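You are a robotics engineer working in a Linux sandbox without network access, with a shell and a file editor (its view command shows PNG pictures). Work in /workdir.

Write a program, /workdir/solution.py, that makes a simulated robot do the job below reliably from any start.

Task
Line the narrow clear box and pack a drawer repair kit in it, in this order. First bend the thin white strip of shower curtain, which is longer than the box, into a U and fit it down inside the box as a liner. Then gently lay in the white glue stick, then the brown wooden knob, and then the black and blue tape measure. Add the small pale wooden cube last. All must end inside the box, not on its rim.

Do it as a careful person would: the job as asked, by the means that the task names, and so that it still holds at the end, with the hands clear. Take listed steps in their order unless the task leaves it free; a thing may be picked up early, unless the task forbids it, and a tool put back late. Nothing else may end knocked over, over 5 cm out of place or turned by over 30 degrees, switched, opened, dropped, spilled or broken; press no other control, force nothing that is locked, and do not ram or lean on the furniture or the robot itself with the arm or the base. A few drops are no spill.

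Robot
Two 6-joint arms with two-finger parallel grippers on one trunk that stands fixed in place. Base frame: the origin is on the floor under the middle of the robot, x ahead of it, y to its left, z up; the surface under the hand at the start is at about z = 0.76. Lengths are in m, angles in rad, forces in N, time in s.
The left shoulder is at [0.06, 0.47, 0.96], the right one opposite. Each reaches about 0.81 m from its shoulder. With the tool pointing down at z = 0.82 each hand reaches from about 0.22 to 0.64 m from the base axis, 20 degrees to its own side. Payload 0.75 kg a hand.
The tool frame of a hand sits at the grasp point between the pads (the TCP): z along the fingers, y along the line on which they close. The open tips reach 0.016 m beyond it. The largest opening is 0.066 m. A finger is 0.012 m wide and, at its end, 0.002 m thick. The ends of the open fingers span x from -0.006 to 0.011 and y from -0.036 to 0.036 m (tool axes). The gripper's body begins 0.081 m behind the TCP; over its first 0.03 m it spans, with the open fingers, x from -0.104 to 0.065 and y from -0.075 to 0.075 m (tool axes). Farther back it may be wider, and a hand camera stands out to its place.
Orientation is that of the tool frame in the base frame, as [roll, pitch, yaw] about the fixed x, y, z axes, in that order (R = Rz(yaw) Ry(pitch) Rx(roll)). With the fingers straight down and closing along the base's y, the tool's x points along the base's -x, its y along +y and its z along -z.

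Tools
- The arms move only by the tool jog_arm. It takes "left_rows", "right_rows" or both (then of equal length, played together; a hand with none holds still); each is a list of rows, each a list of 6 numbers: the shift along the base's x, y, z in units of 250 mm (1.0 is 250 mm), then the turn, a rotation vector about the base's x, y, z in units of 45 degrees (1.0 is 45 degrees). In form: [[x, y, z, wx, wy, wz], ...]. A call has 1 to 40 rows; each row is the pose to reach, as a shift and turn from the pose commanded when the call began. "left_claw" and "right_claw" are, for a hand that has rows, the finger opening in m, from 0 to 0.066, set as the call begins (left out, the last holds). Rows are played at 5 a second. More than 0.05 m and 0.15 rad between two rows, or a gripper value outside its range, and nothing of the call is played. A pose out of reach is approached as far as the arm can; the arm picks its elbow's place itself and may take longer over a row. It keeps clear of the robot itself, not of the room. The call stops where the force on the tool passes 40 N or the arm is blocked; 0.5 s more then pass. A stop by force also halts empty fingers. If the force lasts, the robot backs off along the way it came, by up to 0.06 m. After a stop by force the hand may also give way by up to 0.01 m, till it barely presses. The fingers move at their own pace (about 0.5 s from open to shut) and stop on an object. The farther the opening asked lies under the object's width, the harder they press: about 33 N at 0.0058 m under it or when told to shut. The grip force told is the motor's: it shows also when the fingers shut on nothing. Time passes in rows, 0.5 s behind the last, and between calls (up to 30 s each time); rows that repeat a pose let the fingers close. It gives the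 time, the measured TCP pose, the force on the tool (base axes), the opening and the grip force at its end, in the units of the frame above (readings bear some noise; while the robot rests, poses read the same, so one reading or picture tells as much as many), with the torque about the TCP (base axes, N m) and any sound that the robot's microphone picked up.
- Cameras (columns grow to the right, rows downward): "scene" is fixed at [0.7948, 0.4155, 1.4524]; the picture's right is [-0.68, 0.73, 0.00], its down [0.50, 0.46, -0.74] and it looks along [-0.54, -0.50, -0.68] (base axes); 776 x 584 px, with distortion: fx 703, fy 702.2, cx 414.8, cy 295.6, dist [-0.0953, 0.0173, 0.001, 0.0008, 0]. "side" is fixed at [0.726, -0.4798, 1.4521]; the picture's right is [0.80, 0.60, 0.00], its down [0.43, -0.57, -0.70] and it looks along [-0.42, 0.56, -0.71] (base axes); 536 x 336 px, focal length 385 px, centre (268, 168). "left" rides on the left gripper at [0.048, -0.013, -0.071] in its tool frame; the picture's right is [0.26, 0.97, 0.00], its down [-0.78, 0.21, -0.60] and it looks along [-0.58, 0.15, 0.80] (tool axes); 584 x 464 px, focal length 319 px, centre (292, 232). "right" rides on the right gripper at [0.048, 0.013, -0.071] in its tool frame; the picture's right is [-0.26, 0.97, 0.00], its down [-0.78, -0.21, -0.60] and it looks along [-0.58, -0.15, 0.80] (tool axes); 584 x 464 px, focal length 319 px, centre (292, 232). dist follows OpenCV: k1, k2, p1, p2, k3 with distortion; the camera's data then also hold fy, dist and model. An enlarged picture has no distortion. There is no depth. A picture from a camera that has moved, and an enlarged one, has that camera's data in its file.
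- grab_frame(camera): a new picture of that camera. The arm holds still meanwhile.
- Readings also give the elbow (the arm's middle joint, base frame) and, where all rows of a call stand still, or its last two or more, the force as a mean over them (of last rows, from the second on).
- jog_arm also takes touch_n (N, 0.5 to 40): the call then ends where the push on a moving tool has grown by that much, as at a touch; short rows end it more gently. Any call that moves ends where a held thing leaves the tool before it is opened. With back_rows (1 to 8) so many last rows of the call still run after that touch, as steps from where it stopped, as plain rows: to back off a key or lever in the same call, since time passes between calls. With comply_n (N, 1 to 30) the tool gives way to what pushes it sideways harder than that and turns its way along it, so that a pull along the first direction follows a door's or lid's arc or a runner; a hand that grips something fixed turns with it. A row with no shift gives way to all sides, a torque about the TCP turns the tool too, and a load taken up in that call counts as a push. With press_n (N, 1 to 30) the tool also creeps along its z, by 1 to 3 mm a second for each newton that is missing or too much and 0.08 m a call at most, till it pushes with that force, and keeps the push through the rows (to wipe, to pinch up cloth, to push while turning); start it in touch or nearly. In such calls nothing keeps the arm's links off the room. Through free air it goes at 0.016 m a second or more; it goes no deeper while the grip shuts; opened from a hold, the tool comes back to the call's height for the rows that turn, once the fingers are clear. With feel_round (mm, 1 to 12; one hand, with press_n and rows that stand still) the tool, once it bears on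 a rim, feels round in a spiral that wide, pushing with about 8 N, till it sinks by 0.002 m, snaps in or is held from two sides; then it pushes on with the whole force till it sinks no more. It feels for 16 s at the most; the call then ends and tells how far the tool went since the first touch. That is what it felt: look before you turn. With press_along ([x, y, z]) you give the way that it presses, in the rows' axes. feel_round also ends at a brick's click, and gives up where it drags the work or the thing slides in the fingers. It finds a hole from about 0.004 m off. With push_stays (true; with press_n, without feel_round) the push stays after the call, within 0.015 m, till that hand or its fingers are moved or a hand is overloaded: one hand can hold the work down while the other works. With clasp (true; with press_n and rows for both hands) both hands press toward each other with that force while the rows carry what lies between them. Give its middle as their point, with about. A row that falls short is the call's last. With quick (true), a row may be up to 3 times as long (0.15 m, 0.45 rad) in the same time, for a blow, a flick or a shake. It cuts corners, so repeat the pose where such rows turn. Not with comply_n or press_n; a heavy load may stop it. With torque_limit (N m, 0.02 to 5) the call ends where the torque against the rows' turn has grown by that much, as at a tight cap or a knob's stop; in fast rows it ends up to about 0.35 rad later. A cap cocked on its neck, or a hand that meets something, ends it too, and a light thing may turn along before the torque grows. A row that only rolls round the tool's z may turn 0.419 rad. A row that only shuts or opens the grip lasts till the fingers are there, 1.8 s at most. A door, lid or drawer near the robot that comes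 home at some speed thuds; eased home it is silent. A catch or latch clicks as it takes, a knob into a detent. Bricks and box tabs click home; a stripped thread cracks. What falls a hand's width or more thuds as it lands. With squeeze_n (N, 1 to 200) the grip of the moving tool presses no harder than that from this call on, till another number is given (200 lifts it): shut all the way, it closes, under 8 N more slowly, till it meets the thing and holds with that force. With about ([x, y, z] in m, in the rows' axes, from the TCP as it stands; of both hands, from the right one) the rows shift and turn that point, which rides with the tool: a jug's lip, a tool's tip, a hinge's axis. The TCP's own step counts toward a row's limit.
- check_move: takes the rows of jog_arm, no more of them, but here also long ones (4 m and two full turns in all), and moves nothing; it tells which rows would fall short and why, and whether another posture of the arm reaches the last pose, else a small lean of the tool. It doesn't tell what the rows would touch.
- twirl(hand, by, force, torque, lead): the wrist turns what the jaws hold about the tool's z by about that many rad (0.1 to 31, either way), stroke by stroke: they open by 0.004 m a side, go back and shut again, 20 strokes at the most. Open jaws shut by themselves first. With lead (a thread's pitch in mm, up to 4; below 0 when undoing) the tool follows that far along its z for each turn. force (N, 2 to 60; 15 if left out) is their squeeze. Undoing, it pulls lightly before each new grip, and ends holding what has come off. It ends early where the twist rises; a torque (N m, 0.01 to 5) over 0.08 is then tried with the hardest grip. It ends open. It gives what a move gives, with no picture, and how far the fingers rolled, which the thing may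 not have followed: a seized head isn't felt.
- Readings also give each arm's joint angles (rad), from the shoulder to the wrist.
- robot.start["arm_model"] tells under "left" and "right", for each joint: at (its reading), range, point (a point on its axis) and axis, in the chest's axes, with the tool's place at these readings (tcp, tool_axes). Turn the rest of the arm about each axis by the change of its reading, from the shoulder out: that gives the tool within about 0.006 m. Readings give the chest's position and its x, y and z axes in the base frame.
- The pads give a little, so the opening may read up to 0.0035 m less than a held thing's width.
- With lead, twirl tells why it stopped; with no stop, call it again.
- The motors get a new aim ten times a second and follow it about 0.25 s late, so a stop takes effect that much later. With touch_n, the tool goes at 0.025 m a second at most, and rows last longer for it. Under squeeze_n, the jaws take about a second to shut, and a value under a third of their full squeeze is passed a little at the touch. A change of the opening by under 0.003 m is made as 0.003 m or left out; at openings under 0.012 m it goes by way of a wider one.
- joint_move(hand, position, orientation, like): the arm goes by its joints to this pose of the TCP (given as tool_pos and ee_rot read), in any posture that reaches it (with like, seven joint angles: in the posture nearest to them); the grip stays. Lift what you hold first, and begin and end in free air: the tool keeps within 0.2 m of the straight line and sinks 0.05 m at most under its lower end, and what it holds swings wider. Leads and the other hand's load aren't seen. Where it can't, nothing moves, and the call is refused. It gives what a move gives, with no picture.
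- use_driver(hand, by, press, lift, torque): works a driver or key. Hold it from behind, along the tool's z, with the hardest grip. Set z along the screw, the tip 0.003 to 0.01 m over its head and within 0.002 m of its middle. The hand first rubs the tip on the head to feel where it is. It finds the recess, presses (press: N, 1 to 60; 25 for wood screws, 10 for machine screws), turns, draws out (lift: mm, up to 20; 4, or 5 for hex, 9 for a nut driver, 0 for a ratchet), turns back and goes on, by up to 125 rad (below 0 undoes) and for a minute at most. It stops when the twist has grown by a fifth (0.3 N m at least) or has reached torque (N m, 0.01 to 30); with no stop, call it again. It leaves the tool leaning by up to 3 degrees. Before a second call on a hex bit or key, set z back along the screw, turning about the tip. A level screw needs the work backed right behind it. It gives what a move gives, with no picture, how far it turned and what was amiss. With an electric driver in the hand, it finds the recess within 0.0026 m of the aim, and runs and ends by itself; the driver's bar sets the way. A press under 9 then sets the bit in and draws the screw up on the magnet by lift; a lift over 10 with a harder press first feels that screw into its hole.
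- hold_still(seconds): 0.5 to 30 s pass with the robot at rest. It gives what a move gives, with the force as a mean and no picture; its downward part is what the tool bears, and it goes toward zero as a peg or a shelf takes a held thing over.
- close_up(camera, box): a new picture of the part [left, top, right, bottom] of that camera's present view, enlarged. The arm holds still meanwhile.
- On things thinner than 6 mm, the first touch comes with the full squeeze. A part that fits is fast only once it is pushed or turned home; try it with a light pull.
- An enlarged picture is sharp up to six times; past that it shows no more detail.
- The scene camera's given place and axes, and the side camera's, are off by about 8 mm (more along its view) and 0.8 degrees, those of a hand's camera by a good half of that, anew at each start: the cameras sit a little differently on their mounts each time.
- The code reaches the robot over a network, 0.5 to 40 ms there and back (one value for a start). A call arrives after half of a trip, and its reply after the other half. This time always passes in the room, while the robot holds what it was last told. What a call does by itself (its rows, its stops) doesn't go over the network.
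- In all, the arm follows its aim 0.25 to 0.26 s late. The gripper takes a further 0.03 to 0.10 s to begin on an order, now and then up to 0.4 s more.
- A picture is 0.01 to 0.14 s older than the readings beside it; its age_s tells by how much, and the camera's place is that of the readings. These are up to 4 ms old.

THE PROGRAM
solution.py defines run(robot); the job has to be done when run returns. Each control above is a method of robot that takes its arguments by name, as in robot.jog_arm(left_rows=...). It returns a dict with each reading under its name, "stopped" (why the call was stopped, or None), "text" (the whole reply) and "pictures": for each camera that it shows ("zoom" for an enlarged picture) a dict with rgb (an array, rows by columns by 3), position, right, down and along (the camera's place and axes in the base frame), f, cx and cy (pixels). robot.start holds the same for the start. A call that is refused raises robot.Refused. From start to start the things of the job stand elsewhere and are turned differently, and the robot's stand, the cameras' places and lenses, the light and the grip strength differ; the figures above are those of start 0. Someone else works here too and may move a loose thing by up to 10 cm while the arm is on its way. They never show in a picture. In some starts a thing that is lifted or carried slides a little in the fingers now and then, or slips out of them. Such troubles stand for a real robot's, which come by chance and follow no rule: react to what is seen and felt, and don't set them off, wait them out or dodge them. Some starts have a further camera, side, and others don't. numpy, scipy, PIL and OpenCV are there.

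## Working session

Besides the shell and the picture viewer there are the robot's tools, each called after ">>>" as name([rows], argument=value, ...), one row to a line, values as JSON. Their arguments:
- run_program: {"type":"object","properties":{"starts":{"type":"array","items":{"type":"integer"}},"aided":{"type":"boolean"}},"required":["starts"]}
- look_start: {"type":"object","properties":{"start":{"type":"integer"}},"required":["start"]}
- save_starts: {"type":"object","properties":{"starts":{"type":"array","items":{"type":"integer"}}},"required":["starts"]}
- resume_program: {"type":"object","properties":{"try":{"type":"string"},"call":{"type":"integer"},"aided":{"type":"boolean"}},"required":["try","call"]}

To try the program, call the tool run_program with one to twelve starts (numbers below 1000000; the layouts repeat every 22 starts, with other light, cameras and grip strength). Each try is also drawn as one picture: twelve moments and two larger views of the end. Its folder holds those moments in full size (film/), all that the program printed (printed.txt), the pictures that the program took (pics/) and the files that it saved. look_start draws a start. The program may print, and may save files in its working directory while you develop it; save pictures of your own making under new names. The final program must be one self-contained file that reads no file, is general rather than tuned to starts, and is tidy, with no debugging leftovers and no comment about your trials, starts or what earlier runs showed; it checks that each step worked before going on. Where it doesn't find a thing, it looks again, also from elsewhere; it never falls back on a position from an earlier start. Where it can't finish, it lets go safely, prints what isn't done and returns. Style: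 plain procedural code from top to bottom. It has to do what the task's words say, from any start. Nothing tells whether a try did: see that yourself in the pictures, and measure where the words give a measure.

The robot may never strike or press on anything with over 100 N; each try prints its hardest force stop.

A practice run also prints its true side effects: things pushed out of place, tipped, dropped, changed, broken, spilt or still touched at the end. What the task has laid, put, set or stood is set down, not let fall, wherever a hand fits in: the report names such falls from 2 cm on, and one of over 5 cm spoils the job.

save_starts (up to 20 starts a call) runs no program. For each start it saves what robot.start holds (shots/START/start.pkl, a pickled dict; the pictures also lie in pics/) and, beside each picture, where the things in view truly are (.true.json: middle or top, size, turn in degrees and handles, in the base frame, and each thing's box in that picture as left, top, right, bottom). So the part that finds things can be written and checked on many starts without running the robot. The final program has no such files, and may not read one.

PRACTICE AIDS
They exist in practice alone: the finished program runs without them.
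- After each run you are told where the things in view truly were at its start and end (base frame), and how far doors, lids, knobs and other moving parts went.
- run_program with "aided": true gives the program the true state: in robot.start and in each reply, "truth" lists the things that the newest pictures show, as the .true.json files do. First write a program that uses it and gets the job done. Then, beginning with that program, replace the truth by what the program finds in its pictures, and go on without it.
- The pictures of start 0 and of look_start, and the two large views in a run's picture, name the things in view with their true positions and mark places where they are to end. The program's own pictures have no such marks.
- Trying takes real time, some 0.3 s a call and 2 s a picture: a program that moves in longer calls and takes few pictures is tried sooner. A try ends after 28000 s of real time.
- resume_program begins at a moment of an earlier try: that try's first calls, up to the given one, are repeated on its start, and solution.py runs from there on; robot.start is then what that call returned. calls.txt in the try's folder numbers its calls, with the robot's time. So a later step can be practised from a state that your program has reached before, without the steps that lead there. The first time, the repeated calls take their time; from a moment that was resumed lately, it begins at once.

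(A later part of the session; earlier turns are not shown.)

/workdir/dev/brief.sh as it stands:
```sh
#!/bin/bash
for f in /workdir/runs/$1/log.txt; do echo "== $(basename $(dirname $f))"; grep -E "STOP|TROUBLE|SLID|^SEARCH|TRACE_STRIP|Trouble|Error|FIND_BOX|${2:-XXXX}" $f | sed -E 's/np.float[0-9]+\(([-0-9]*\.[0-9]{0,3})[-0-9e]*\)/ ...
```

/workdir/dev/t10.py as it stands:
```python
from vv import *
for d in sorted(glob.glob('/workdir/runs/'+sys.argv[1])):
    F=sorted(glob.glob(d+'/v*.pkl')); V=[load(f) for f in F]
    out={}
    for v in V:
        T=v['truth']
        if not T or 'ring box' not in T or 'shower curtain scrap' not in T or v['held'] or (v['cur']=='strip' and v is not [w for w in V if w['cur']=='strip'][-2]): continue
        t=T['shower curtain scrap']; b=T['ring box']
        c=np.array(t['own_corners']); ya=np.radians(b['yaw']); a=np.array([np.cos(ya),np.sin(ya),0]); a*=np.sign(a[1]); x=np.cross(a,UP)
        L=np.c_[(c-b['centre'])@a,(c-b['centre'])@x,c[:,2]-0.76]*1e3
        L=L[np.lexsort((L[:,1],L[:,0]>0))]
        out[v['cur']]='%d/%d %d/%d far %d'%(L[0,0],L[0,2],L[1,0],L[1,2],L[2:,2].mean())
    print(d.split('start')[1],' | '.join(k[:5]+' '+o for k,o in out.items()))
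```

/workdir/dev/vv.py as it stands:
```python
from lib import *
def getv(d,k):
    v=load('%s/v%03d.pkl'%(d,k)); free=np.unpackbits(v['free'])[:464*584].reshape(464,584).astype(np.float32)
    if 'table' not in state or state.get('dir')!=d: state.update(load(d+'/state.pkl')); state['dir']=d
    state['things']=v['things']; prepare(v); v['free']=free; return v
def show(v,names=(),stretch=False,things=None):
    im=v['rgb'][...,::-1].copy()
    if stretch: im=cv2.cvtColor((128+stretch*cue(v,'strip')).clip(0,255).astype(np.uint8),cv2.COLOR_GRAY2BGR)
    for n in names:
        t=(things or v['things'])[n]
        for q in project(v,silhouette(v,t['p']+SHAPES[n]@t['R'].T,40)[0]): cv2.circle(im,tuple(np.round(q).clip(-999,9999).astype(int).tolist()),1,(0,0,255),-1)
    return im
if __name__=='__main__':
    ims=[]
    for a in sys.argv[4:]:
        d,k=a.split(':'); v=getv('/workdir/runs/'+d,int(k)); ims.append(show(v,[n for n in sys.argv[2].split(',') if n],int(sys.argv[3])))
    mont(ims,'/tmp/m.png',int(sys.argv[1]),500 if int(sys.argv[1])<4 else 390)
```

>>> run_program(starts=[130,131,132,133,134,135,136,137,138,139,140,141], aided=true)

```text
start 130: the program ran to its end; ended at 372 s after 318 calls; force stops 0; side effects: none; picture: runs/049_start130/film.png
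truly, at the start (base frame, m): shower curtain scrap middle [0.42, -0.15, 0.761], its own corners [[0.314, -0.128, 0.76], [0.318, -0.188, 0.76], [0.526, -0.172, 0.76], [0.522, -0.112, 0.76]], 100% lying open; ring box top [0.45, 0.05, 0.764], turned -90.0 degrees; glue stick middle [0.33, 0.05, 0.774], turned 0.0 degrees; old wooden knob middle [0.487, 0.22, 0.773], turned 54.0 degrees; tape measure middle [0.43, 0.337, 0.793], turned -75.0 degrees; wooden block middle [0.352, -0.364, 0.772], turned -122.0 degrees; ring box middle [0.45, 0.05, 0.79], turned -90.0 degrees; trial board middle [0.33, 0.05, 0.764], turned -90.0 degrees; gem cluster middle [0.574, -0.128, 0.763], turned -15.0 degrees; gem cluster middle [0.602, -0.066, 0.763], turned -70.0 degrees; gem cluster middle [0.587, -0.287, 0.763], turned 40.0 degrees; black gem middle [0.582, 0.255, 0.767], turned 67.0 degrees; orange gem middle [0.58, 0.292, 0.767], turned 91.0 degrees; black gem middle [0.602, 0.281, 0.767], turned -136.0 degrees; blue dish middle [0.605, 0.275, 0.773], turned -90.0 degrees; clear gem middle [0.586, 0.138, 0.767], turned 155.0 degrees
truly, at the end (base frame, m): shower curtain scrap middle [0.449, 0.048, 0.775], its own corners [[0.429, -0.021, 0.811], [0.477, -0.013, 0.804], [0.479, 0.112, 0.807], [0.424, 0.116, 0.807]], 71% lying open; ring box top [0.45, 0.05, 0.764], turned -90.0 degrees; glue stick middle [0.471, 0.047, 0.77], turned 1.0 degrees; old wooden knob middle [0.446, 0.01, 0.778], turned 66.0 degrees; tape measure middle [0.446, 0.069, 0.798], turned -89.0 degrees; wooden block middle [0.448, 0.017, 0.803], turned -97.0 degrees; ring box middle [0.45, 0.05, 0.79], turned -90.0 degrees; orange gem middle [0.58, 0.292, 0.767], turned 91.0 degrees; gem cluster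 middle [0.587, -0.287, 0.763], turned 40.0 degrees; black gem middle [0.582, 0.255, 0.767], turned 67.0 degrees; black gem middle [0.602, 0.281, 0.767], turned -136.0 degrees; gem cluster middle [0.574, -0.128, 0.763], turned -15.0 degrees; blue dish middle [0.605, 0.275, 0.773], turned -90.0 degrees; blue gem middle [0.613, 0.302, 0.767], turned -90.0 degrees; orange gem middle [0.609, 0.259, 0.767], turned -83.0 degrees; green dish middle [0.605, 0.425, 0.773], turned -90.0 degrees
truly, parts that move: glue gun switch slides from 0 (shut) to 10 (open) mm: 0 at the start, 0 to 0 on the way, 0 at the end

start 131: the program ran to its end; ended at 321 s after 274 calls; force stops 0; side effects: none; picture: runs/049_start131/film.png
truly, at the start (base frame, m): shower curtain scrap middle [0.37, -0.2, 0.761], its own corners [[0.264, -0.178, 0.76], [0.268, -0.238, 0.76], [0.476, -0.222, 0.76], [0.472, -0.162, 0.76]], 100% lying open; ring box top [0.424, -0.019, 0.764], turned 97.0 degrees; glue stick middle [0.28, 0.0, 0.774], turned 0.0 degrees; old wooden knob middle [0.459, 0.112, 0.773], turned -105.0 degrees; tape measure middle [0.445, 0.201, 0.793], turned -79.0 degrees; wooden block middle [0.444, -0.358, 0.772], turned 120.0 degrees; ring box middle [0.424, -0.019, 0.79], turned 97.0 degrees; trial board middle [0.28, 0.0, 0.764], turned -90.0 degrees; gem cluster middle [0.524, -0.178, 0.763], turned -15.0 degrees; gem cluster middle [0.552, -0.116, 0.763], turned -70.0 degrees; gem cluster middle [0.537, -0.337, 0.763], turned 40.0 degrees; clear gem middle [0.528, 0.063, 0.767], turned -137.0 degrees; clear gem middle [0.536, 0.088, 0.767], turned 154.0 degrees; black gem middle [0.532, 0.205, 0.767], turned 67.0 degrees; white dish middle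 [0.555, 0.075, 0.773], turned -90.0 degrees; gem cluster middle [0.562, -0.396, 0.763], turned -82.0 degrees
truly, at the end (base frame, m): shower curtain scrap middle [0.423, -0.026, 0.775], its own corners [[0.407, -0.089, 0.817], [0.451, -0.086, 0.793], [0.445, 0.045, 0.798], [0.39, 0.042, 0.803]], 70% lying open; ring box top [0.424, -0.019, 0.764], turned 97.0 degrees; glue stick middle [0.442, -0.014, 0.77], turned 7.0 degrees; old wooden knob middle [0.426, -0.061, 0.778], turned -59.0 degrees; tape measure middle [0.417, -0.002, 0.798], turned -83.0 degrees; wooden block middle [0.425, -0.06, 0.803], turned -172.0 degrees; ring box middle [0.424, -0.019, 0.79], turned 97.0 degrees; orange gem middle [0.53, 0.242, 0.767], turned 91.0 degrees; black gem middle [0.532, 0.205, 0.767], turned 67.0 degrees; black gem middle [0.552, 0.231, 0.767], turned -136.0 degrees; blue dish middle [0.555, 0.225, 0.773], turned -90.0 degrees; gem cluster middle [0.537, -0.337, 0.763], turned 40.0 degrees; blue gem middle [0.563, 0.252, 0.767], turned -90.0 degrees; orange gem middle [0.559, 0.209, 0.767], turned -83.0 degrees; gem cluster middle [0.524, -0.178, 0.763], turned -15.0 degrees; black gem middle [0.579, 0.223, 0.767], turned 165.0 degrees

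start 132: the program ran to its end; ended at 374 s after 315 calls; force stops 0; side effects: none; picture: runs/049_start132/film.png
truly, at the start (base frame, m): shower curtain scrap middle [0.37, -0.2, 0.761], its own corners [[0.264, -0.178, 0.76], [0.268, -0.238, 0.76], [0.476, -0.222, 0.76], [0.472, -0.162, 0.76]], 100% lying open; ring box top [0.4, 0.0, 0.764], turned -90.0 degrees; glue stick middle [0.28, 0.0, 0.774], turned 0.0 degrees; old wooden knob middle [0.42, 0.259, 0.773], turned -31.0 degrees; tape measure middle [0.333, 0.239, 0.793], turned -162.0 degrees; wooden block middle [0.459, -0.262, 0.772], turned -40.0 degrees; ring box middle [0.4, 0.0, 0.79], turned -90.0 degrees; trial board middle [0.28, 0.0, 0.764], turned -90.0 degrees; clear gem middle [0.528, 0.063, 0.767], turned -137.0 degrees; clear gem middle [0.536, 0.088, 0.767], turned 155.0 degrees; black gem middle [0.532, 0.205, 0.767], turned 67.0 degrees; orange gem middle [0.53, 0.242, 0.767], turned 91.0 degrees; white dish middle [0.555, 0.075, 0.773], turned -90.0 degrees; clear gem middle [0.549, 0.047, 0.767], turned -8.0 degrees; clear gem middle [0.557, 0.071, 0.767], turned -133.0 degrees; clear gem middle [0.564, 0.093, 0.767], turned -67.0 degrees
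truly, at the end (base frame, m): shower curtain scrap middle [0.396, -0.003, 0.776], its own corners [[0.375, -0.063, 0.813], [0.423, -0.06, 0.806], [0.425, 0.064, 0.805], [0.371, 0.062, 0.808]], 67% lying open; ring box top [0.399, 0.0, 0.764], turned -91.0 degrees; glue stick middle [0.38, 0.0, 0.77], turned 179.0 degrees; old wooden knob middle [0.406, -0.04, 0.778], turned -35.0 degrees; tape measure middle [0.404, 0.015, 0.798], turned 90.0 degrees; wooden block middle [0.404, -0.039, 0.803], turned -15.0 degrees; ring box middle [0.399, 0.0, 0.79], turned -91.0 degrees; orange gem middle [0.53, 0.242, 0.767], turned 91.0 degrees; gem cluster middle [0.537, -0.337, 0.763], turned 40.0 degrees; black gem middle [0.532, 0.205, 0.767], turned 67.0 degrees; gem cluster middle [0.524, -0.178, 0.763], turned -15.0 degrees; black gem middle [0.552, 0.231, 0.767], turned -136.0 degrees; blue dish middle [0.555, 0.225, 0.773], turned -90.0 degrees; blue gem middle [0.563, 0.252, 0.767], turned -90.0 degrees; orange gem middle [0.559, 0.209, 0.767], turned -83.0 degrees; green dish middle [0.555, 0.375, 0.773], turned -90.0 degrees

start 133: the program ran to its end; ended at 346 s after 293 calls; force stops 0; side effects: none; picture: runs/049_start133/film.png
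truly, at the start (base frame, m): shower curtain scrap middle [0.37, -0.2, 0.761], its own corners [[0.264, -0.178, 0.76], [0.268, -0.238, 0.76], [0.476, -0.222, 0.76], [0.472, -0.162, 0.76]], 100% lying open; ring box top [0.4, 0.0, 0.764], turned -90.0 degrees; glue stick middle [0.28, 0.0, 0.774], turned 0.0 degrees; old wooden knob middle [0.28, 0.208, 0.773], turned 29.0 degrees; tape measure middle [0.42, 0.253, 0.793], turned -13.0 degrees; wooden block middle [0.287, -0.392, 0.772], turned 116.0 degrees; ring box middle [0.4, 0.0, 0.79], turned -90.0 degrees; gem cluster middle [0.524, -0.178, 0.763], turned -15.0 degrees; gem cluster middle [0.552, -0.116, 0.763], turned -70.0 degrees; trial board middle [0.28, 0.0, 0.764], turned -90.0 degrees; gem cluster middle [0.537, -0.337, 0.763], turned 40.0 degrees; gem cluster middle [0.562, -0.396, 0.763], turned -82.0 degrees; clear gem middle [0.549, 0.047, 0.767], turned -8.0 degrees; clear gem middle [0.528, 0.063, 0.767], turned -137.0 degrees; clear gem middle [0.557, 0.071, 0.767], turned -133.0 degrees; white dish middle [0.555, 0.075, 0.773], turned -90.0 degrees
truly, at the end (base frame, m): shower curtain scrap middle [0.397, -0.002, 0.775], its own corners [[0.379, -0.073, 0.81], [0.426, -0.063, 0.804], [0.425, 0.065, 0.806], [0.37, 0.061, 0.808]], 70% lying open; ring box top [0.399, 0.0, 0.764], turned -91.0 degrees; glue stick middle [0.38, 0.001, 0.77], turned 179.0 degrees; old wooden knob middle [0.404, -0.04, 0.778], turned 61.0 degrees; tape measure middle [0.402, 0.02, 0.798], turned -91.0 degrees; wooden block middle [0.403, -0.039, 0.803], turned -179.0 degrees; ring box middle [0.399, 0.0, 0.79], turned -91.0 degrees; orange gem middle [0.53, 0.242, 0.767], turned 91.0 degrees; gem cluster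 middle [0.537, -0.337, 0.763], turned 40.0 degrees; gem cluster middle [0.524, -0.178, 0.763], turned -15.0 degrees; black gem middle [0.532, 0.205, 0.767], turned 67.0 degrees; black gem middle [0.552, 0.231, 0.767], turned -136.0 degrees; blue dish middle [0.555, 0.225, 0.773], turned -90.0 degrees; blue gem middle [0.563, 0.252, 0.767], turned -90.0 degrees; orange gem middle [0.559, 0.209, 0.767], turned -83.0 degrees; green dish middle [0.555, 0.375, 0.773], turned -90.0 degrees

start 134: the program ran to its end; ended at 370 s after 305 calls; force stops 0; side effects: none; picture: runs/049_start134/film.png
truly, at the start (base frame, m): shower curtain scrap middle [0.37, -0.2, 0.761], its own corners [[0.264, -0.178, 0.76], [0.268, -0.238, 0.76], [0.476, -0.222, 0.76], [0.472, -0.162, 0.76]], 100% lying open; ring box top [0.407, 0.002, 0.764], turned -97.0 degrees; glue stick middle [0.28, 0.0, 0.774], turned 0.0 degrees; old wooden knob middle [0.307, 0.18, 0.773], turned 177.0 degrees; tape measure middle [0.407, 0.311, 0.793], turned 20.0 degrees; wooden block middle [0.342, -0.266, 0.772], turned 161.0 degrees; ring box middle [0.407, 0.002, 0.79], turned -97.0 degrees; trial board middle [0.28, 0.0, 0.764], turned -90.0 degrees; black gem middle [0.532, 0.205, 0.767], turned 67.0 degrees; clear gem middle [0.536, 0.088, 0.767], turned 155.0 degrees; gem cluster middle [0.524, -0.178, 0.763], turned -15.0 degrees; clear gem middle [0.528, 0.063, 0.767], turned -137.0 degrees; orange gem middle [0.53, 0.242, 0.767], turned 91.0 degrees; blue dish middle [0.555, 0.225, 0.773], turned -90.0 degrees; white dish middle [0.555, 0.075, 0.773], turned -90.0 degrees; black gem middle [0.552, 0.231, 0.767], turned -136.0 degrees
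truly, at the end (base frame, m): shower curtain scrap middle [0.406, -0.001, 0.775], its own corners [[0.373, -0.059, 0.797], [0.419, -0.072, 0.815], [0.436, 0.066, 0.806], [0.381, 0.064, 0.807]], 70% lying open; ring box top [0.406, 0.001, 0.764], turned -96.0 degrees; glue stick middle [0.427, 0.007, 0.77], turned -5.0 degrees; old wooden knob middle [0.393, -0.037, 0.778], turned -141.0 degrees; tape measure middle [0.405, 0.024, 0.798], turned -95.0 degrees; wooden block middle [0.392, -0.035, 0.803], turned 83.0 degrees; ring box middle [0.406, 0.001, 0.79], turned -96.0 degrees; gem cluster middle [0.524, -0.178, 0.763], turned -15.0 degrees; gem cluster middle [0.537, -0.337, 0.763], turned 40.0 degrees; orange gem middle [0.53, 0.242, 0.767], turned 91.0 degrees; black gem middle [0.532, 0.205, 0.767], turned 67.0 degrees; black gem middle [0.552, 0.231, 0.767], turned -136.0 degrees; blue dish middle [0.555, 0.225, 0.773], turned -90.0 degrees; blue gem middle [0.563, 0.252, 0.767], turned -90.0 degrees; orange gem middle [0.559, 0.209, 0.767], turned -83.0 degrees; green dish middle [0.555, 0.375, 0.773], turned -90.0 degrees

start 135: the program ran to its end; ended at 393 s after 332 calls; force stops 0; side effects: none; picture: runs/049_start135/film.png
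truly, at the start (base frame, m): shower curtain scrap middle [0.37, -0.2, 0.761], its own corners [[0.264, -0.178, 0.76], [0.268, -0.238, 0.76], [0.476, -0.222, 0.76], [0.472, -0.162, 0.76]], 100% lying open; ring box top [0.404, 0.019, 0.764], turned 97.0 degrees; glue stick middle [0.28, 0.0, 0.774], turned 0.0 degrees; old wooden knob middle [0.393, 0.16, 0.773], turned 146.0 degrees; tape measure middle [0.322, 0.232, 0.793], turned -104.0 degrees; wooden block middle [0.235, -0.369, 0.772], turned 129.0 degrees; ring box middle [0.404, 0.019, 0.79], turned 97.0 degrees; trial board middle [0.28, 0.0, 0.764], turned -90.0 degrees; gem cluster middle [0.524, -0.178, 0.763], turned -15.0 degrees; gem cluster middle [0.552, -0.116, 0.763], turned -70.0 degrees; black gem middle [0.532, 0.205, 0.767], turned 67.0 degrees; clear gem middle [0.536, 0.088, 0.767], turned 155.0 degrees; clear gem middle [0.528, 0.063, 0.767], turned -137.0 degrees; orange gem middle [0.53, 0.242, 0.767], turned 91.0 degrees; white dish middle [0.555, 0.075, 0.773], turned -90.0 degrees; blue dish middle [0.555, 0.225, 0.773], turned -90.0 degrees
truly, at the end (base frame, m): shower curtain scrap middle [0.404, 0.016, 0.776], its own corners [[0.388, -0.051, 0.81], [0.435, -0.048, 0.818], [0.42, 0.087, 0.804], [0.367, 0.075, 0.806]], 70% lying open; ring box top [0.404, 0.019, 0.764], turned 97.0 degrees; glue stick middle [0.428, 0.027, 0.77], turned -169.0 degrees; old wooden knob middle [0.402, -0.018, 0.778], turned -164.0 degrees; tape measure middle [0.4, 0.041, 0.798], turned -81.0 degrees; wooden block middle [0.396, -0.017, 0.803], turned 98.0 degrees; ring box middle [0.404, 0.019, 0.79], turned 97.0 degrees; orange gem middle [0.53, 0.242, 0.767], turned 91.0 degrees; black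 gem middle [0.532, 0.205, 0.767], turned 67.0 degrees; gem cluster middle [0.524, -0.178, 0.763], turned -15.0 degrees; black gem middle [0.552, 0.231, 0.767], turned -136.0 degrees; blue dish middle [0.555, 0.225, 0.773], turned -90.0 degrees; blue gem middle [0.563, 0.252, 0.767], turned -90.0 degrees; gem cluster middle [0.537, -0.337, 0.763], turned 40.0 degrees; orange gem middle [0.559, 0.209, 0.767], turned -83.0 degrees; green dish middle [0.555, 0.375, 0.773], turned -90.0 degrees

start 136: the program ran to its end; ended at 434 s after 378 calls; force stops 0; side effects: none; picture: runs/049_start136/film.png
truly, at the start (base frame, m): shower curtain scrap middle [0.42, -0.25, 0.761], its own corners [[0.314, -0.228, 0.76], [0.318, -0.288, 0.76], [0.526, -0.272, 0.76], [0.522, -0.212, 0.76]], 100% lying open; ring box top [0.45, -0.05, 0.764], turned -90.0 degrees; glue stick middle [0.33, -0.05, 0.774], turned 0.0 degrees; old wooden knob middle [0.356, 0.239, 0.773], turned 145.0 degrees; tape measure middle [0.447, 0.085, 0.793], turned 90.0 degrees; wooden block middle [0.446, -0.483, 0.772], turned -96.0 degrees; ring box middle [0.45, -0.05, 0.79], turned -90.0 degrees; trial board middle [0.33, -0.05, 0.764], turned -90.0 degrees; gem cluster middle [0.574, -0.228, 0.763], turned -15.0 degrees; clear gem middle [0.578, 0.013, 0.767], turned -137.0 degrees; gem cluster middle [0.602, -0.166, 0.763], turned -70.0 degrees; clear gem middle [0.586, 0.038, 0.767], turned 155.0 degrees; black gem middle [0.582, 0.155, 0.767], turned 67.0 degrees; white dish middle [0.605, 0.025, 0.773], turned -90.0 degrees; clear gem middle [0.599, -0.003, 0.767], turned -8.0 degrees; clear gem middle [0.607, 0.021, 0.767], turned -133.0 degrees
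truly, at the end (base frame, m): shower curtain scrap middle [0.449, -0.053, 0.776], its own corners [[0.425, -0.118, 0.817], [0.475, -0.114, 0.812], [0.474, 0.012, 0.803], [0.422, 0.018, 0.797]], 69% lying open; ring box top [0.447, -0.049, 0.764], turned -88.0 degrees; glue stick middle [0.47, -0.049, 0.77], turned 6.0 degrees; old wooden knob middle [0.45, -0.088, 0.778], turned 157.0 degrees; tape measure middle [0.446, -0.026, 0.798], turned 96.0 degrees; wooden block middle [0.448, -0.081, 0.803], turned 2.0 degrees; ring box middle [0.447, -0.049, 0.79], turned -88.0 degrees; orange gem middle [0.58, 0.192, 0.767], turned 91.0 degrees; gem cluster middle [0.587, -0.387, 0.763], turned 40.0 degrees; gem cluster middle [0.574, -0.228, 0.763], turned -15.0 degrees; black gem middle [0.582, 0.155, 0.767], turned 67.0 degrees; black gem middle [0.602, 0.181, 0.767], turned -136.0 degrees; blue dish middle [0.605, 0.175, 0.773], turned -90.0 degrees; blue gem middle [0.613, 0.202, 0.767], turned -90.0 degrees; green dish middle [0.605, 0.325, 0.773], turned -90.0 degrees; orange gem middle [0.609, 0.159, 0.767], turned -83.0 degrees

start 137: the program ran to its end; ended at 329 s after 276 calls; force stops 0; side effects: none; picture: runs/049_start137/film.png
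truly, at the start (base frame, m): shower curtain scrap middle [0.37, -0.2, 0.761], its own corners [[0.264, -0.178, 0.76], [0.268, -0.238, 0.76], [0.476, -0.222, 0.76], [0.472, -0.162, 0.76]], 100% lying open; ring box top [0.412, -0.018, 0.764], turned 98.0 degrees; glue stick middle [0.28, 0.0, 0.774], turned 0.0 degrees; old wooden knob middle [0.256, 0.269, 0.773], turned -5.0 degrees; tape measure middle [0.416, 0.145, 0.793], turned 153.0 degrees; wooden block middle [0.296, -0.331, 0.772], turned -88.0 degrees; ring box middle [0.412, -0.018, 0.79], turned 98.0 degrees; trial board middle [0.28, 0.0, 0.764], turned -90.0 degrees; gem cluster middle [0.524, -0.178, 0.763], turned -15.0 degrees; gem cluster middle [0.552, -0.116, 0.763], turned -70.0 degrees; clear gem middle [0.528, 0.063, 0.767], turned -137.0 degrees; clear gem middle [0.536, 0.088, 0.767], turned 155.0 degrees; black gem middle [0.532, 0.205, 0.767], turned 67.0 degrees; gem cluster middle [0.537, -0.337, 0.763], turned 40.0 degrees; white dish middle [0.555, 0.075, 0.773], turned -90.0 degrees; orange gem middle [0.53, 0.242, 0.767], turned 91.0 degrees
truly, at the end (base frame, m): shower curtain scrap middle [0.415, -0.028, 0.776], its own corners [[0.396, -0.09, 0.823], [0.446, -0.082, 0.817], [0.431, 0.04, 0.794], [0.382, 0.045, 0.789]], 68% lying open; ring box top [0.412, -0.018, 0.764], turned 98.0 degrees; glue stick middle [0.44, -0.016, 0.77], turned -173.0 degrees; old wooden knob middle [0.416, -0.058, 0.778], turned 39.0 degrees; tape measure middle [0.406, 0.005, 0.798], turned 94.0 degrees; wooden block middle [0.414, -0.059, 0.803], turned 7.0 degrees; ring box middle [0.412, -0.018, 0.79], turned 98.0 degrees; orange gem middle [0.53, 0.242, 0.767], turned 91.0 degrees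; gem cluster middle [0.537, -0.337, 0.763], turned 40.0 degrees; black gem middle [0.532, 0.205, 0.767], turned 67.0 degrees; black gem middle [0.552, 0.231, 0.767], turned -136.0 degrees; blue dish middle [0.555, 0.225, 0.773], turned -90.0 degrees; gem cluster middle [0.524, -0.178, 0.763], turned -15.0 degrees; blue gem middle [0.563, 0.252, 0.767], turned -90.0 degrees; orange gem middle [0.559, 0.209, 0.767], turned -83.0 degrees; black gem middle [0.579, 0.223, 0.767], turned 165.0 degrees

start 138: the program ran to its end; ended at 344 s after 292 calls; force stops 0; side effects: none; picture: runs/049_start138/film.png
truly, at the start (base frame, m): shower curtain scrap middle [0.37, -0.2, 0.761], its own corners [[0.264, -0.178, 0.76], [0.268, -0.238, 0.76], [0.476, -0.222, 0.76], [0.472, -0.162, 0.76]], 100% lying open; ring box top [0.4, 0.0, 0.764], turned -90.0 degrees; glue stick middle [0.28, 0.0, 0.774], turned 0.0 degrees; old wooden knob middle [0.268, 0.176, 0.773], turned -113.0 degrees; tape measure middle [0.416, 0.237, 0.793], turned 65.0 degrees; wooden block middle [0.339, -0.269, 0.772], turned 163.0 degrees; ring box middle [0.4, 0.0, 0.79], turned -90.0 degrees; trial board middle [0.28, 0.0, 0.764], turned -90.0 degrees; clear gem middle [0.528, 0.063, 0.767], turned -137.0 degrees; clear gem middle [0.536, 0.088, 0.767], turned 155.0 degrees; black gem middle [0.532, 0.205, 0.767], turned 67.0 degrees; orange gem middle [0.53, 0.242, 0.767], turned 91.0 degrees; white dish middle [0.555, 0.075, 0.773], turned -90.0 degrees; clear gem middle [0.557, 0.071, 0.767], turned -133.0 degrees; clear gem middle [0.549, 0.047, 0.767], turned -8.0 degrees; clear gem middle [0.564, 0.093, 0.767], turned -67.0 degrees
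truly, at the end (base frame, m): shower curtain scrap middle [0.399, -0.01, 0.776], its own corners [[0.38, -0.068, 0.822], [0.416, -0.065, 0.82], [0.429, 0.058, 0.79], [0.376, 0.065, 0.796]], 69% lying open; ring box top [0.4, 0.0, 0.764], turned -90.0 degrees; glue stick middle [0.378, 0.003, 0.77], turned -180.0 degrees; old wooden knob middle [0.401, -0.039, 0.778], turned -78.0 degrees; tape measure middle [0.403, 0.022, 0.798], turned 91.0 degrees; wooden block middle [0.401, -0.037, 0.803], turned 134.0 degrees; ring box middle [0.4, 0.0, 0.79], turned -90.0 degrees; orange gem middle [0.53, 0.242, 0.767], turned 91.0 degrees; black gem middle [0.532, 0.205, 0.767], turned 67.0 degrees; black gem middle [0.552, 0.231, 0.767], turned -136.0 degrees; gem cluster middle [0.537, -0.337, 0.763], turned 40.0 degrees; blue dish middle [0.555, 0.225, 0.773], turned -90.0 degrees; gem cluster middle [0.524, -0.178, 0.763], turned -15.0 degrees; blue gem middle [0.563, 0.252, 0.767], turned -90.0 degrees; orange gem middle [0.559, 0.209, 0.767], turned -83.0 degrees; green dish middle [0.555, 0.375, 0.773], turned -90.0 degrees

start 139: the program ran to its end; ended at 357 s after 307 calls; force stops 0; side effects: none; picture: runs/049_start139/film.png
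truly, at the start (base frame, m): shower curtain scrap middle [0.37, -0.2, 0.761], its own corners [[0.264, -0.178, 0.76], [0.268, -0.238, 0.76], [0.476, -0.222, 0.76], [0.472, -0.162, 0.76]], 100% lying open; ring box top [0.4, 0.0, 0.764], turned -90.0 degrees; glue stick middle [0.28, 0.0, 0.774], turned 0.0 degrees; old wooden knob middle [0.365, 0.235, 0.773], turned 61.0 degrees; tape measure middle [0.361, 0.147, 0.793], turned -176.0 degrees; wooden block middle [0.38, -0.338, 0.772], turned -83.0 degrees; ring box middle [0.4, 0.0, 0.79], turned -90.0 degrees; trial board middle [0.28, 0.0, 0.764], turned -90.0 degrees; gem cluster middle [0.524, -0.178, 0.763], turned -15.0 degrees; clear gem middle [0.528, 0.063, 0.767], turned -137.0 degrees; clear gem middle [0.536, 0.088, 0.767], turned 155.0 degrees; gem cluster middle [0.552, -0.116, 0.763], turned -70.0 degrees; black gem middle [0.532, 0.205, 0.767], turned 67.0 degrees; clear gem middle [0.549, 0.047, 0.767], turned -8.0 degrees; white dish middle [0.555, 0.075, 0.773], turned -90.0 degrees; clear gem middle [0.557, 0.071, 0.767], turned -133.0 degrees
truly, at the end (base frame, m): shower curtain scrap middle [0.398, -0.007, 0.776], its own corners [[0.378, -0.071, 0.819], [0.425, -0.067, 0.813], [0.428, 0.062, 0.798], [0.373, 0.064, 0.804]], 70% lying open; ring box top [0.4, 0.0, 0.764], turned -90.0 degrees; glue stick middle [0.419, 0.001, 0.77], turned 0.0 degrees; old wooden knob middle [0.396, -0.042, 0.778], turned 91.0 degrees; tape measure middle [0.397, 0.018, 0.798], turned 92.0 degrees; wooden block middle [0.396, -0.045, 0.803], turned -1.0 degrees; ring box middle [0.4, 0.0, 0.79], turned -90.0 degrees; orange gem middle [0.53, 0.242, 0.767], turned 91.0 degrees; black gem middle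 [0.532, 0.205, 0.767], turned 67.0 degrees; black gem middle [0.552, 0.231, 0.767], turned -136.0 degrees; blue dish middle [0.555, 0.225, 0.773], turned -90.0 degrees; gem cluster middle [0.524, -0.178, 0.763], turned -15.0 degrees; gem cluster middle [0.537, -0.337, 0.763], turned 40.0 degrees; blue gem middle [0.563, 0.252, 0.767], turned -90.0 degrees; orange gem middle [0.559, 0.209, 0.767], turned -83.0 degrees; green dish middle [0.555, 0.375, 0.773], turned -90.0 degrees

start 140: the program ran to its end; ended at 334 s after 288 calls; force stops 0; side effects: none; picture: runs/049_start140/film.png
truly, at the start (base frame, m): shower curtain scrap middle [0.37, -0.2, 0.761], its own corners [[0.264, -0.178, 0.76], [0.268, -0.238, 0.76], [0.476, -0.222, 0.76], [0.472, -0.162, 0.76]], 100% lying open; ring box top [0.408, -0.045, 0.764], turned 100.0 degrees; glue stick middle [0.28, 0.0, 0.774], turned 0.0 degrees; old wooden knob middle [0.315, 0.176, 0.773], turned 58.0 degrees; tape measure middle [0.443, 0.179, 0.793], turned -78.0 degrees; wooden block middle [0.354, -0.292, 0.772], turned 98.0 degrees; ring box middle [0.408, -0.045, 0.79], turned 100.0 degrees; trial board middle [0.28, 0.0, 0.764], turned -90.0 degrees; clear gem middle [0.528, 0.063, 0.767], turned -137.0 degrees; clear gem middle [0.536, 0.088, 0.767], turned 155.0 degrees; gem cluster middle [0.524, -0.178, 0.763], turned -15.0 degrees; clear gem middle [0.549, 0.047, 0.767], turned -8.0 degrees; white dish middle [0.555, 0.075, 0.773], turned -90.0 degrees; clear gem middle [0.557, 0.071, 0.767], turned -133.0 degrees; black gem middle [0.532, 0.205, 0.767], turned 67.0 degrees; clear gem middle [0.564, 0.093, 0.767], turned -67.0 degrees
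truly, at the end (base frame, m): shower curtain scrap middle [0.411, -0.055, 0.778], its own corners [[0.392, -0.116, 0.822], [0.437, -0.113, 0.796], [0.427, 0.019, 0.791], [0.374, 0.015, 0.79]], 70% lying open; ring box top [0.409, -0.045, 0.764], turned 99.0 degrees; glue stick middle [0.388, -0.045, 0.77], turned 10.0 degrees; old wooden knob middle [0.419, -0.078, 0.778], turned 92.0 degrees; tape measure middle [0.409, -0.02, 0.798], turned -76.0 degrees; wooden block middle [0.419, -0.073, 0.803], turned -170.0 degrees; ring box middle [0.409, -0.045, 0.79], turned 99.0 degrees; gem cluster middle [0.537, -0.337, 0.763], turned 40.0 degrees; orange gem middle [0.53, 0.242, 0.767], turned 91.0 degrees; black gem middle [0.532, 0.205, 0.767], turned 67.0 degrees; black gem middle [0.552, 0.231, 0.767], turned -136.0 degrees; blue dish middle [0.555, 0.225, 0.773], turned -90.0 degrees; blue gem middle [0.563, 0.252, 0.767], turned -90.0 degrees; orange gem middle [0.559, 0.209, 0.767], turned -83.0 degrees; gem cluster middle [0.524, -0.178, 0.763], turned -15.0 degrees; gem cluster middle [0.562, -0.395, 0.763], turned -82.0 degrees

start 141: the program ran to its end; ended at 346 s after 296 calls; force stops 0; side effects: none; picture: runs/049_start141/film.png
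truly, at the start (base frame, m): shower curtain scrap middle [0.37, -0.15, 0.761], its own corners [[0.264, -0.128, 0.76], [0.268, -0.188, 0.76], [0.476, -0.172, 0.76], [0.472, -0.112, 0.76]], 100% lying open; ring box top [0.4, 0.05, 0.764], turned -90.0 degrees; glue stick middle [0.28, 0.05, 0.774], turned 0.0 degrees; old wooden knob middle [0.278, 0.33, 0.773], turned 89.0 degrees; tape measure middle [0.444, 0.32, 0.793], turned 0.0 degrees; wooden block middle [0.255, -0.248, 0.772], turned 109.0 degrees; ring box middle [0.4, 0.05, 0.79], turned -90.0 degrees; black gem middle [0.532, 0.255, 0.767], turned 67.0 degrees; clear gem middle [0.536, 0.138, 0.767], turned 154.0 degrees; trial board middle [0.28, 0.05, 0.764], turned -90.0 degrees; clear gem middle [0.528, 0.113, 0.767], turned -137.0 degrees; orange gem middle [0.53, 0.292, 0.767], turned 91.0 degrees; white dish middle [0.555, 0.125, 0.773], turned -90.0 degrees; clear gem middle [0.564, 0.143, 0.767], turned -67.0 degrees; clear gem middle [0.557, 0.121, 0.767], turned -133.0 degrees; orange gem middle [0.559, 0.259, 0.767], turned -83.0 degrees
truly, at the end (base frame, m): shower curtain scrap middle [0.4, 0.038, 0.778], its own corners [[0.375, -0.026, 0.824], [0.42, -0.02, 0.805], [0.431, 0.107, 0.79], [0.378, 0.116, 0.79]], 70% lying open; ring box top [0.4, 0.05, 0.764], turned -90.0 degrees; glue stick middle [0.421, 0.054, 0.77], turned 1.0 degrees; old wooden knob middle [0.395, 0.012, 0.778], turned 124.0 degrees; tape measure middle [0.396, 0.072, 0.798], turned -89.0 degrees; wooden block middle [0.397, 0.01, 0.803], turned 137.0 degrees; ring box middle [0.4, 0.05, 0.79], turned -90.0 degrees; orange gem middle [0.53, 0.292, 0.767], turned 91.0 degrees; black gem middle [0.532,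 0.255, 0.767], turned 67.0 degrees; gem cluster middle [0.537, -0.287, 0.763], turned 40.0 degrees; black gem middle [0.552, 0.281, 0.767], turned -136.0 degrees; blue dish middle [0.555, 0.275, 0.773], turned -90.0 degrees; blue gem middle [0.563, 0.302, 0.767], turned -90.0 degrees; gem cluster middle [0.524, -0.128, 0.763], turned -15.0 degrees; orange gem middle [0.559, 0.259, 0.767], turned -83.0 degrees; green dish middle [0.555, 0.425, 0.773], turned -90.0 degrees
truly, parts that move: glue gun switch slides from 0 (shut) to 10 (open) mm: 0 at the start, 0 to 0 on the way, 0 at the end
```

```bash
cd /workdir; dev/brief.sh '049*' '^OK'; cd dev; OMP_NUM_THREADS=1 python3 t10.py '049*'
```

```text
== 049_start130
(0.015, 0.999);(4.163, 0.999);(0.004, 0.998);(0.001, 0.999);TROUBLE Packing the knob: the knob is not where it was;SEARCH knob #175;SEARCH -> knob;OK The box is lined and packed.;
== 049_start131
(0.003, 0.999);(0.003, 0.999);(0.003, 0.996);OK The box is lined and packed.;
== 049_start132
(0.006, 0.999);(0.006, 0.998);(0.004, 0.982);TROUBLE Packing the knob: the knob is not where it was;SEARCH knob #175;SEARCH -> knob;OK The box is lined and packed.;
== 049_start133
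(0.012, 0.999);(4.163, 0.999);(0.003, 0.999);(0.004, 0.978);OK The box is lined and packed.;
== 049_start134
(0.031, 0.977);(-0.004, 0.999);(4.163, 0.999);(0.003, 0.998);OK The box is lined and packed.;
== 049_start135
(0.028, 0.756);(-0.001, 0.999);(0.004, 0.999);(4.163, 0.999);TROUBLE Packing the stick: the stick is not where it was;SEARCH stick #135;SEARCH -> stick;TROUBLE Packing the cube: the right arm was stopped: out of reach;SEARCH cube #282;SEARCH -> cube;OK The box is lined and packed.;
== 049_start136
(0.018, 0.999);(-0.001, 0.999);(0.003, 0.997);(-0.002, 0.997);TROUBLE Packing the knob: something is in the knob's way;SEARCH knob #224;SEARCH -> knob;OK The box is lined and packed.;
== 049_start137
(0.004, 0.999);(0.003, 0.999);(0.003, 0.998);OK The box is lined and packed.;
== 049_start138
(0.006, 0.999);(0.003, 0.999);(-0.002, 0.999);TROUBLE Packing the stick: the stick is not where it was;SEARCH stick #125;SEARCH -> stick;OK The box is lined and packed.;
== 049_start139
(0.015, 0.998);(0.004, 0.999);(0.007, 0.994);(0.004, 0.998);OK The box is lined and packed.;
== 049_start140
(0.007, 0.999);(0.007, 0.999);(4.163, 0.842);OK The box is lined and packed.;
== 049_start141
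(0.013, 0.980);(0.004, 0.999);(0.004, 0.456);(-0.005, 0.999);OK The box is lined and packed.;
130 strip -71/56 -65/50 far 59 | stick -73/52 -61/44 far 53 | knob -71/51 -63/43 far 53 | tape -71/51 -63/44 far 47 | cube -71/51 -63/44 far 47
131 strip -73/64 -70/36 far 48 | stick -55/65 -71/37 far 41 | knob -69/57 -68/30 far 41 | tape -68/56 -68/32 far 40 | cube -67/56 -69/33 far 40
132 strip -67/58 -67/52 far 55 | stick -64/52 -68/47 far 46 | knob -64/52 -60/45 far 47 | tape -63/52 -59/46 far 46 | cube -63/52 -59/46 far 46
133 strip -69/56 -67/53 far 56 | stick -67/52 -67/51 far 46 | knob -72/50 -63/45 far 47 | tape -73/50 -62/44 far 47 | cube -73/50 -62/44 far 47
134 strip -59/47 -74/60 far 55 | stick -57/45 -73/54 far 49 | knob -63/38 -72/54 far 49 | tape -63/38 -71/54 far 46 | cube -63/37 -71/54 far 46
135 strip -61/58 -75/61 far 53 | stick -66/52 -71/57 far 47 | knob -66/53 -72/57 far 46 | tape -67/50 -70/57 far 45 | cube -67/50 -70/57 far 45
136 strip -66/59 -68/54 far 58 | stick -69/57 -64/49 far 47 | knob -68/55 -65/49 far 47 | tape -68/56 -65/52 far 40 | cube -68/56 -65/52 far 40
137 strip -71/63 -72/37 far 43 | stick -53/65 -72/40 far 37 | knob -70/62 -68/57 far 37 | tape -69/62 -69/57 far 32 | cube -69/62 -68/56 far 31
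138 strip -74/67 -60/64 far 41 | stick -67/62 -60/60 far 37 | knob -67/61 -68/59 far 37 | tape -68/61 -66/59 far 33 | cube -68/61 -65/59 far 33
139 strip -77/63 -67/61 far 48 | stick -77/63 -61/55 far 43 | knob -72/58 -67/52 far 43 | tape -71/58 -67/52 far 41 | cube -71/58 -67/52 far 41
140 strip -76/65 -71/35 far 36 | stick -72/63 -72/36 far 32 | knob -67/61 -72/36 far 33 | tape -67/61 -71/36 far 30 | cube -67/61 -71/36 far 30
141 strip -66/64 -73/49 far 33 | stick -66/63 -73/48 far 31 | knob -76/63 -70/44 far 30 | tape -75/62 -69/43 far 30 | cube -76/63 -70/45 far 30
```

View /workdir/runs/049_start140/film.png

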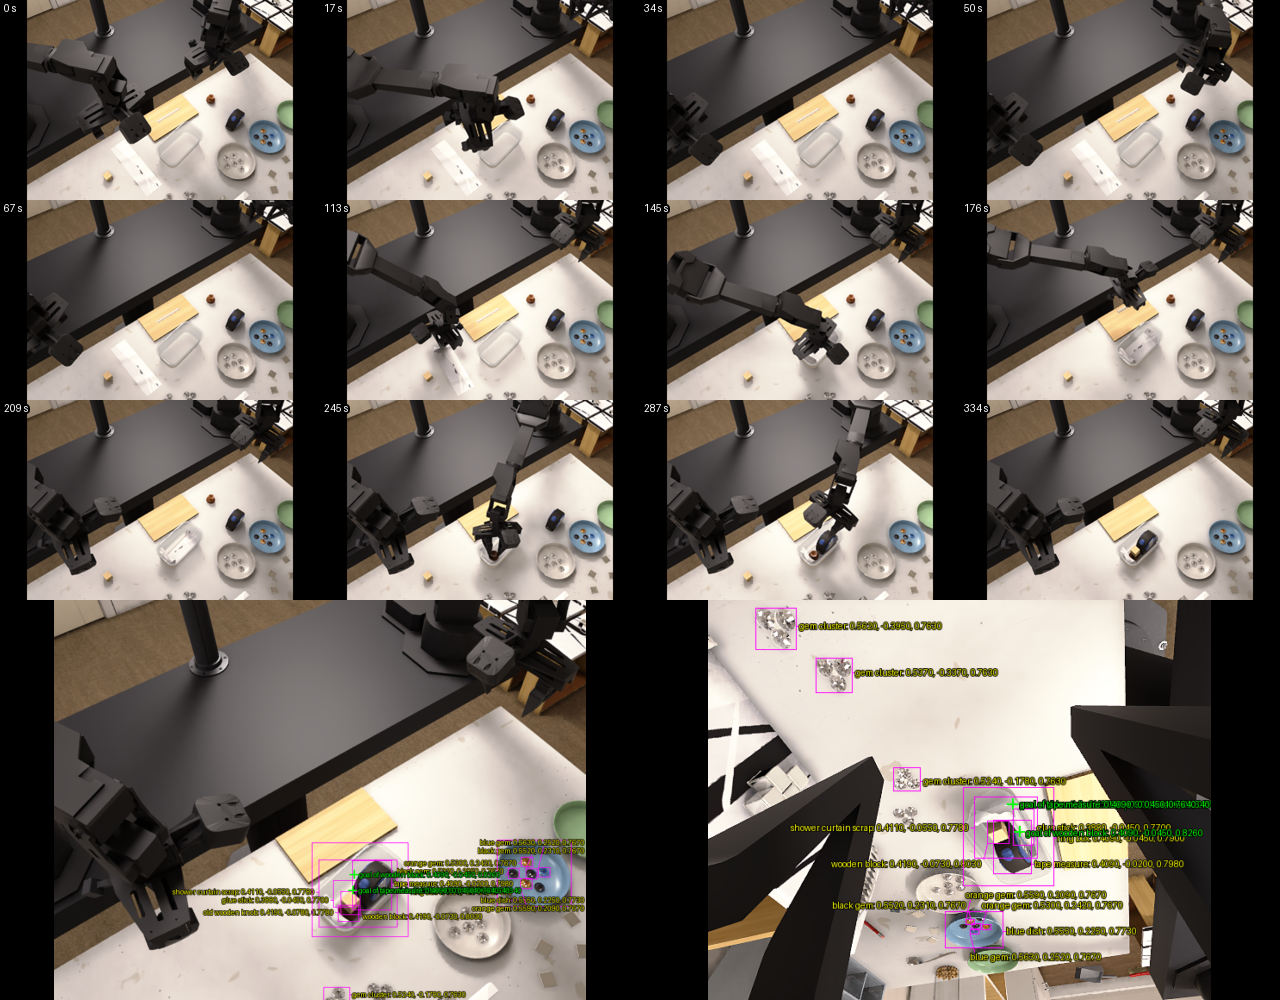

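```bash
cd /workdir/dev; cat t10.py; OMP_NUM_THREADS=1 python3 t10.py '04[23]*'; grep -n "DRAPE" -A32 ../runs/049_start141/log.txt | cut -c1-170 | head -70
```

```text
from vv import *
for d in sorted(glob.glob('/workdir/runs/'+sys.argv[1])):
    F=sorted(glob.glob(d+'/v*.pkl')); V=[load(f) for f in F]
    out={}
    for v in V:
        T=v['truth']
        if not T or 'ring box' not in T or 'shower curtain scrap' not in T or v['held'] or (v['cur']=='strip' and v is not [w for w in V if w['cur']=='strip'][-2]): continue
        t=T['shower curtain scrap']; b=T['ring box']
        c=np.array(t['own_corners']); ya=np.radians(b['yaw']); a=np.array([np.cos(ya),np.sin(ya),0]); a*=np.sign(a[1]); x=np.cross(a,UP)
        L=np.c_[(c-b['centre'])@a,(c-b['centre'])@x,c[:,2]-0.76]*1e3
        L=L[np.lexsort((L[:,1],L[:,0]>0))]
        out[v['cur']]='%d/%d %d/%d far %d'%(L[0,0],L[0,2],L[1,0],L[1,2],L[2:,2].mean())
    print(d.split('start')[1],' | '.join(k[:5]+' '+o for k,o in out.items()))
100 strip -67/62 -74/60 far 54 | stick -72/57 -52/50 far 48 | knob -72/54 -50/45 far 48 | tape -70/53 -50/43 far 48 | cube -70/53 -51/43 far 49
104 strip -75/64 -64/61 far 49 | stick -66/58 -67/58 far 43 | knob -66/57 -67/58 far 43 | tape -66/57 -67/57 far 39 | cube -67/57 -67/58 far 39
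108 strip -67/59 -72/36 far 50 | stick -47/55 -73/49 far 46 | knob -52/11 -57/39 far 46 | tape -52/11 -57/39 far 44 | cube -51/10 -57/38 far 44
214 strip -65/58 -71/40 far 54 | stick -65/53 -71/50 far 46 | knob -67/54 -71/49 far 45 | tape -67/53 -69/49 far 43 | cube -67/53 -69/49 far 43
275 strip -65/54 -73/52 far 57 | stick -68/52 -66/48 far 49 | knob -64/50 -67/47 far 47 | tape -62/51 -67/47 far 45 | cube -62/51 -67/47 far 45
65 strip -52/62 -73/57 far 56 | stick -73/55 -63/50 far 49 | knob -73/53 -63/48 far 49 | tape -73/54 -64/49 far 48 | cube -73/54 -63/49 far 48
92 strip -65/55 -72/39 far 55 | stick -66/54 -73/53 far 46 | knob -65/52 -73/52 far 47 | tape -64/52 -73/52 far 39 | cube -64/52 -73/52 far 39
93 strip -61/53 -74/54 far 60 | stick -62/51 -66/47 far 53 | knob -63/49 -67/46 far 53 | tape -63/48 -67/46 far 51 | cube -64/49 -67/46 far 51
94 strip -61/52 -74/56 far 60 | stick -59/48 -69/53 far 55 | knob -65/49 -72/49 far 54 | tape -65/48 -71/49 far 52 | cube -65/48 -71/49 far 52
95 strip -63/62 -72/40 far 49 | stick -75/63 -63/54 far 43 | knob -72/58 -68/52 far 43 | tape -71/57 -69/52 far 41 | cube -71/57 -69/52 far 41
96 strip -73/63 -72/39 far 46 | stick -63/62 -71/61 far 37 | knob -71/61 -67/60 far 37 | tape -72/58 -66/59 far 38 | cube -72/58 -66/59 far 38
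98 strip -70/60 -69/54 far 56 | stick -70/60 -69/54 far 56
109 strip -69/61 -69/57 far 53 | stick -73/57 -62/51 far 46 | knob -73/55 -63/51 far 46 | tape -72/55 -63/51 far 46 | cube -72/55 -63/51 far 46
110 strip -57/60 -74/58 far 53 | stick -61/46 -74/52 far 52 | knob -67/48 -69/52 far 51 | tape -69/48 -67/51 far 47 | cube -70/48 -66/51 far 47
111 strip -72/65 -69/59 far 51 | stick -62/58 -74/54 far 45 | knob -72/55 -63/45 far 45 | tape -73/55 -62/45 far 42 | cube -73/55 -62/44 far 43
112 strip -52/56 -74/60 far 51 | stick -46/51 -67/58 far 48 | knob -49/18 -47/40 far 47 | tape -49/19 -47/40 far 42 | cube -49/18 -40/31 far 42
113 strip -41/57 -70/61 far 43 | stick -21/37 -44/59 far 40 | knob -13/6 -21/20 far 40 | tape -12/6 -21/20 far 37 | cube -12/6 -22/21 far 37
114 strip -60/45 -74/58 far 58 | stick -59/46 -69/55 far 49 | knob -62/45 -68/56 far 49 | tape -60/47 -67/52 far 45 | cube -58/45 -65/51 far 45
115 strip -60/51 -73/54 far 61 | stick -68/48 -58/48 far 54 | knob -68/48 -66/46 far 55 | tape -68/48 -66/46 far 48 | cube -68/48 -66/46 far 47
116 strip -76/65 -71/38 far 41 | stick -75/65 -71/37 far 33 | knob -73/59 -68/30 far 34 | tape -73/59 -68/30 far 34 | cube -72/59 -68/31 far 34
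117 strip -62/45 -66/59 far 60 | stick -63/43 -58/52 far 55 | knob -64/42 -65/51 far 55 | tape -63/40 -66/51 far 52 | cube -63/40 -65/51 far 51
118 strip -74/62 -65/56 far 52 | stick -68/56 -70/50 far 44 | knob -71/56 -68/49 far 44 | tape -70/55 -67/49 far 44 | cube -70/55 -67/49 far 44
73 strip -74/62 -68/35 far 31 | stick -75/61 -68/29 far 29 | knob -78/69 -69/27 far 29 | tape -77/68 -69/28 far 28 | cube -77/68 -69/27 far 28
98 strip -66/60 -72/57 far 56 | stick -70/57 -65/51 far 47 | knob -69/56 -65/51 far 47 | tape -69/56 -65/51 far 47
23:DRAPE ('right', 1, 0.13999999999999999) #87
24-  move r [0.393 0.142 0.26 ] err [-1.7  0.1 -0.2] 0.2 F [-14. -17.  -1.] gap 0.0016 #89 
25-  move r [0.393 0.142 0.195] err [-1.  -1.3  1.7] 0.5 F [1. 2. 5.] gap 0.0016 #90 
26-  move r [0.393 0.097 0.176] err [-0.7  2.   6.7] 0.4 F [14. 18. -4.] gap 0.0016 #91 
27-  move r [0.393 0.057 0.156] err [ 0.8 -0.8  0.4] 0.2 F [14. 17. -5.] gap 0.0016 #92 
28-  look 3 l  box [0.4, 0.05, 0.79] y-90.0 t0 strip [0.392, 0.095, 0.853] top 0.922
29-TRACE_STRIP -> (np.float64(0.013500000000000054), np.float32(0.9803656))
30-  fit box [3] [0.3917 0.0499 0.7564] y90.4 moved [-1.7 -1.7  0. ] clear 0.85 seen 0.38
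31-  fit box [3] [0.3834 0.0629 0.7564] y90.0 moved [-9.9 11.4  0. ] clear 0.65 seen 0.49
32-SKEW_ON_RIM -> (np.float64(0.013500000000000054), np.float32(0.9803656))
33-  move r [0.393 0.097 0.176] err [ 0.7 -1.6 -6.2] 0.4 F [-11. -15.   2.] gap 0.0016 #95 
34-  move r [0.393 0.142 0.195] err [-0.2  3.  -2.1] 0.6 F [-11. -15.   3.] gap 0.0016 #96 
35-  move r [0.393 0.142 0.26 ] err [3.1 0.5 4.3] 0.7 F [ 1.  3. -8.] gap 0.0016 #97 
36-  move r [0.391 0.14  0.26 ] err [-0.2  0.4  1.2] 0.5 F [16. 19. -1.] gap 0.0016 #98 
37-  move r [0.391 0.14  0.195] err [-1.5 -2.2 -4.7] 0.5 F [-1. -2.  4.] gap 0.0016 #99 
38-  move r [0.391 0.095 0.176] err [-0.9 -0.4  8. ] 0.7 F [12. 17. -5.] gap 0.0016 #100 
39-  move r [0.392 0.055 0.156] err [-0.8  1.3  2. ] 0.5 F [11. 17. -4.] gap 0.0016 #101 
40-  look 4 l  box [0.4, 0.05, 0.79] y-90.0 t0 strip [0.395, 0.096, 0.853] top 0.922
41-TRACE_STRIP -> (np.float64(0.004500000000000046), np.float32(0.9998137))
42-  fit box [4] [0.3933 0.0507 0.7564] y91.2 moved [1.7 0.8 0. ] clear 0.90 seen 0.49
43-  fit box [4] [0.3931 0.051  0.7564] y91.0 moved [1.4 1.1 0. ] clear 0.90 seen 0.49
44-SKEW_ON_RIM -> (np.float64(0.004500000000000046), np.float32(0.9998137))
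45-  move r [0.394 0.029 0.118] err [-0.3 -0.  -1.9] 0.3 F [ -6. -10.   2.] gap 0.0016 #104 
46-  move r [0.394 0.011 0.068] err [0.4 1.4 0.4] 0.2 F [ -8. -12.   3.] gap 0.0016 #106 
47-  look 5 l  box [0.4, 0.05, 0.79] y-90.0 t0 strip [0.399, 0.045, 0.786] top 0.834
48-TRACE_STRIP -> (np.float64(0.004500000000000046), np.float32(0.45652604))
49-  fit box [5] [0.3929 0.0507 0.7564] y90.6 moved [-0.4  0.   0. ] clear 0.91 seen 0.73
50-  fit box [5] [0.3929 0.0503 0.7564] y90.5 moved [-0.5 -0.5  0. ] clear 0.91 seen 0.72
51-SKEW_ON_RIM -> (np.float64(0.004500000000000046), np.float32(0.45652604))
52-  move r [0.393 0.013 0.044] err [-0.1  0.7  0.1] 0.3 F [-11. -19.   2.] gap 0.0016 #110 
53-  move r [ 0.394 -0.006  0.052] err [0.1 0.4 1.2] 0.2 F [13. 21. -4.] gap 0.0016 #113 
54-  grip r 0.0120 gap 0.0114 #114
55-  move r [ 0.393 -0.006  0.094] err [ 0.4  0.2 -0.2] 0.1 F [ 0.  0. -8.] gap 0.0114 #115 
```

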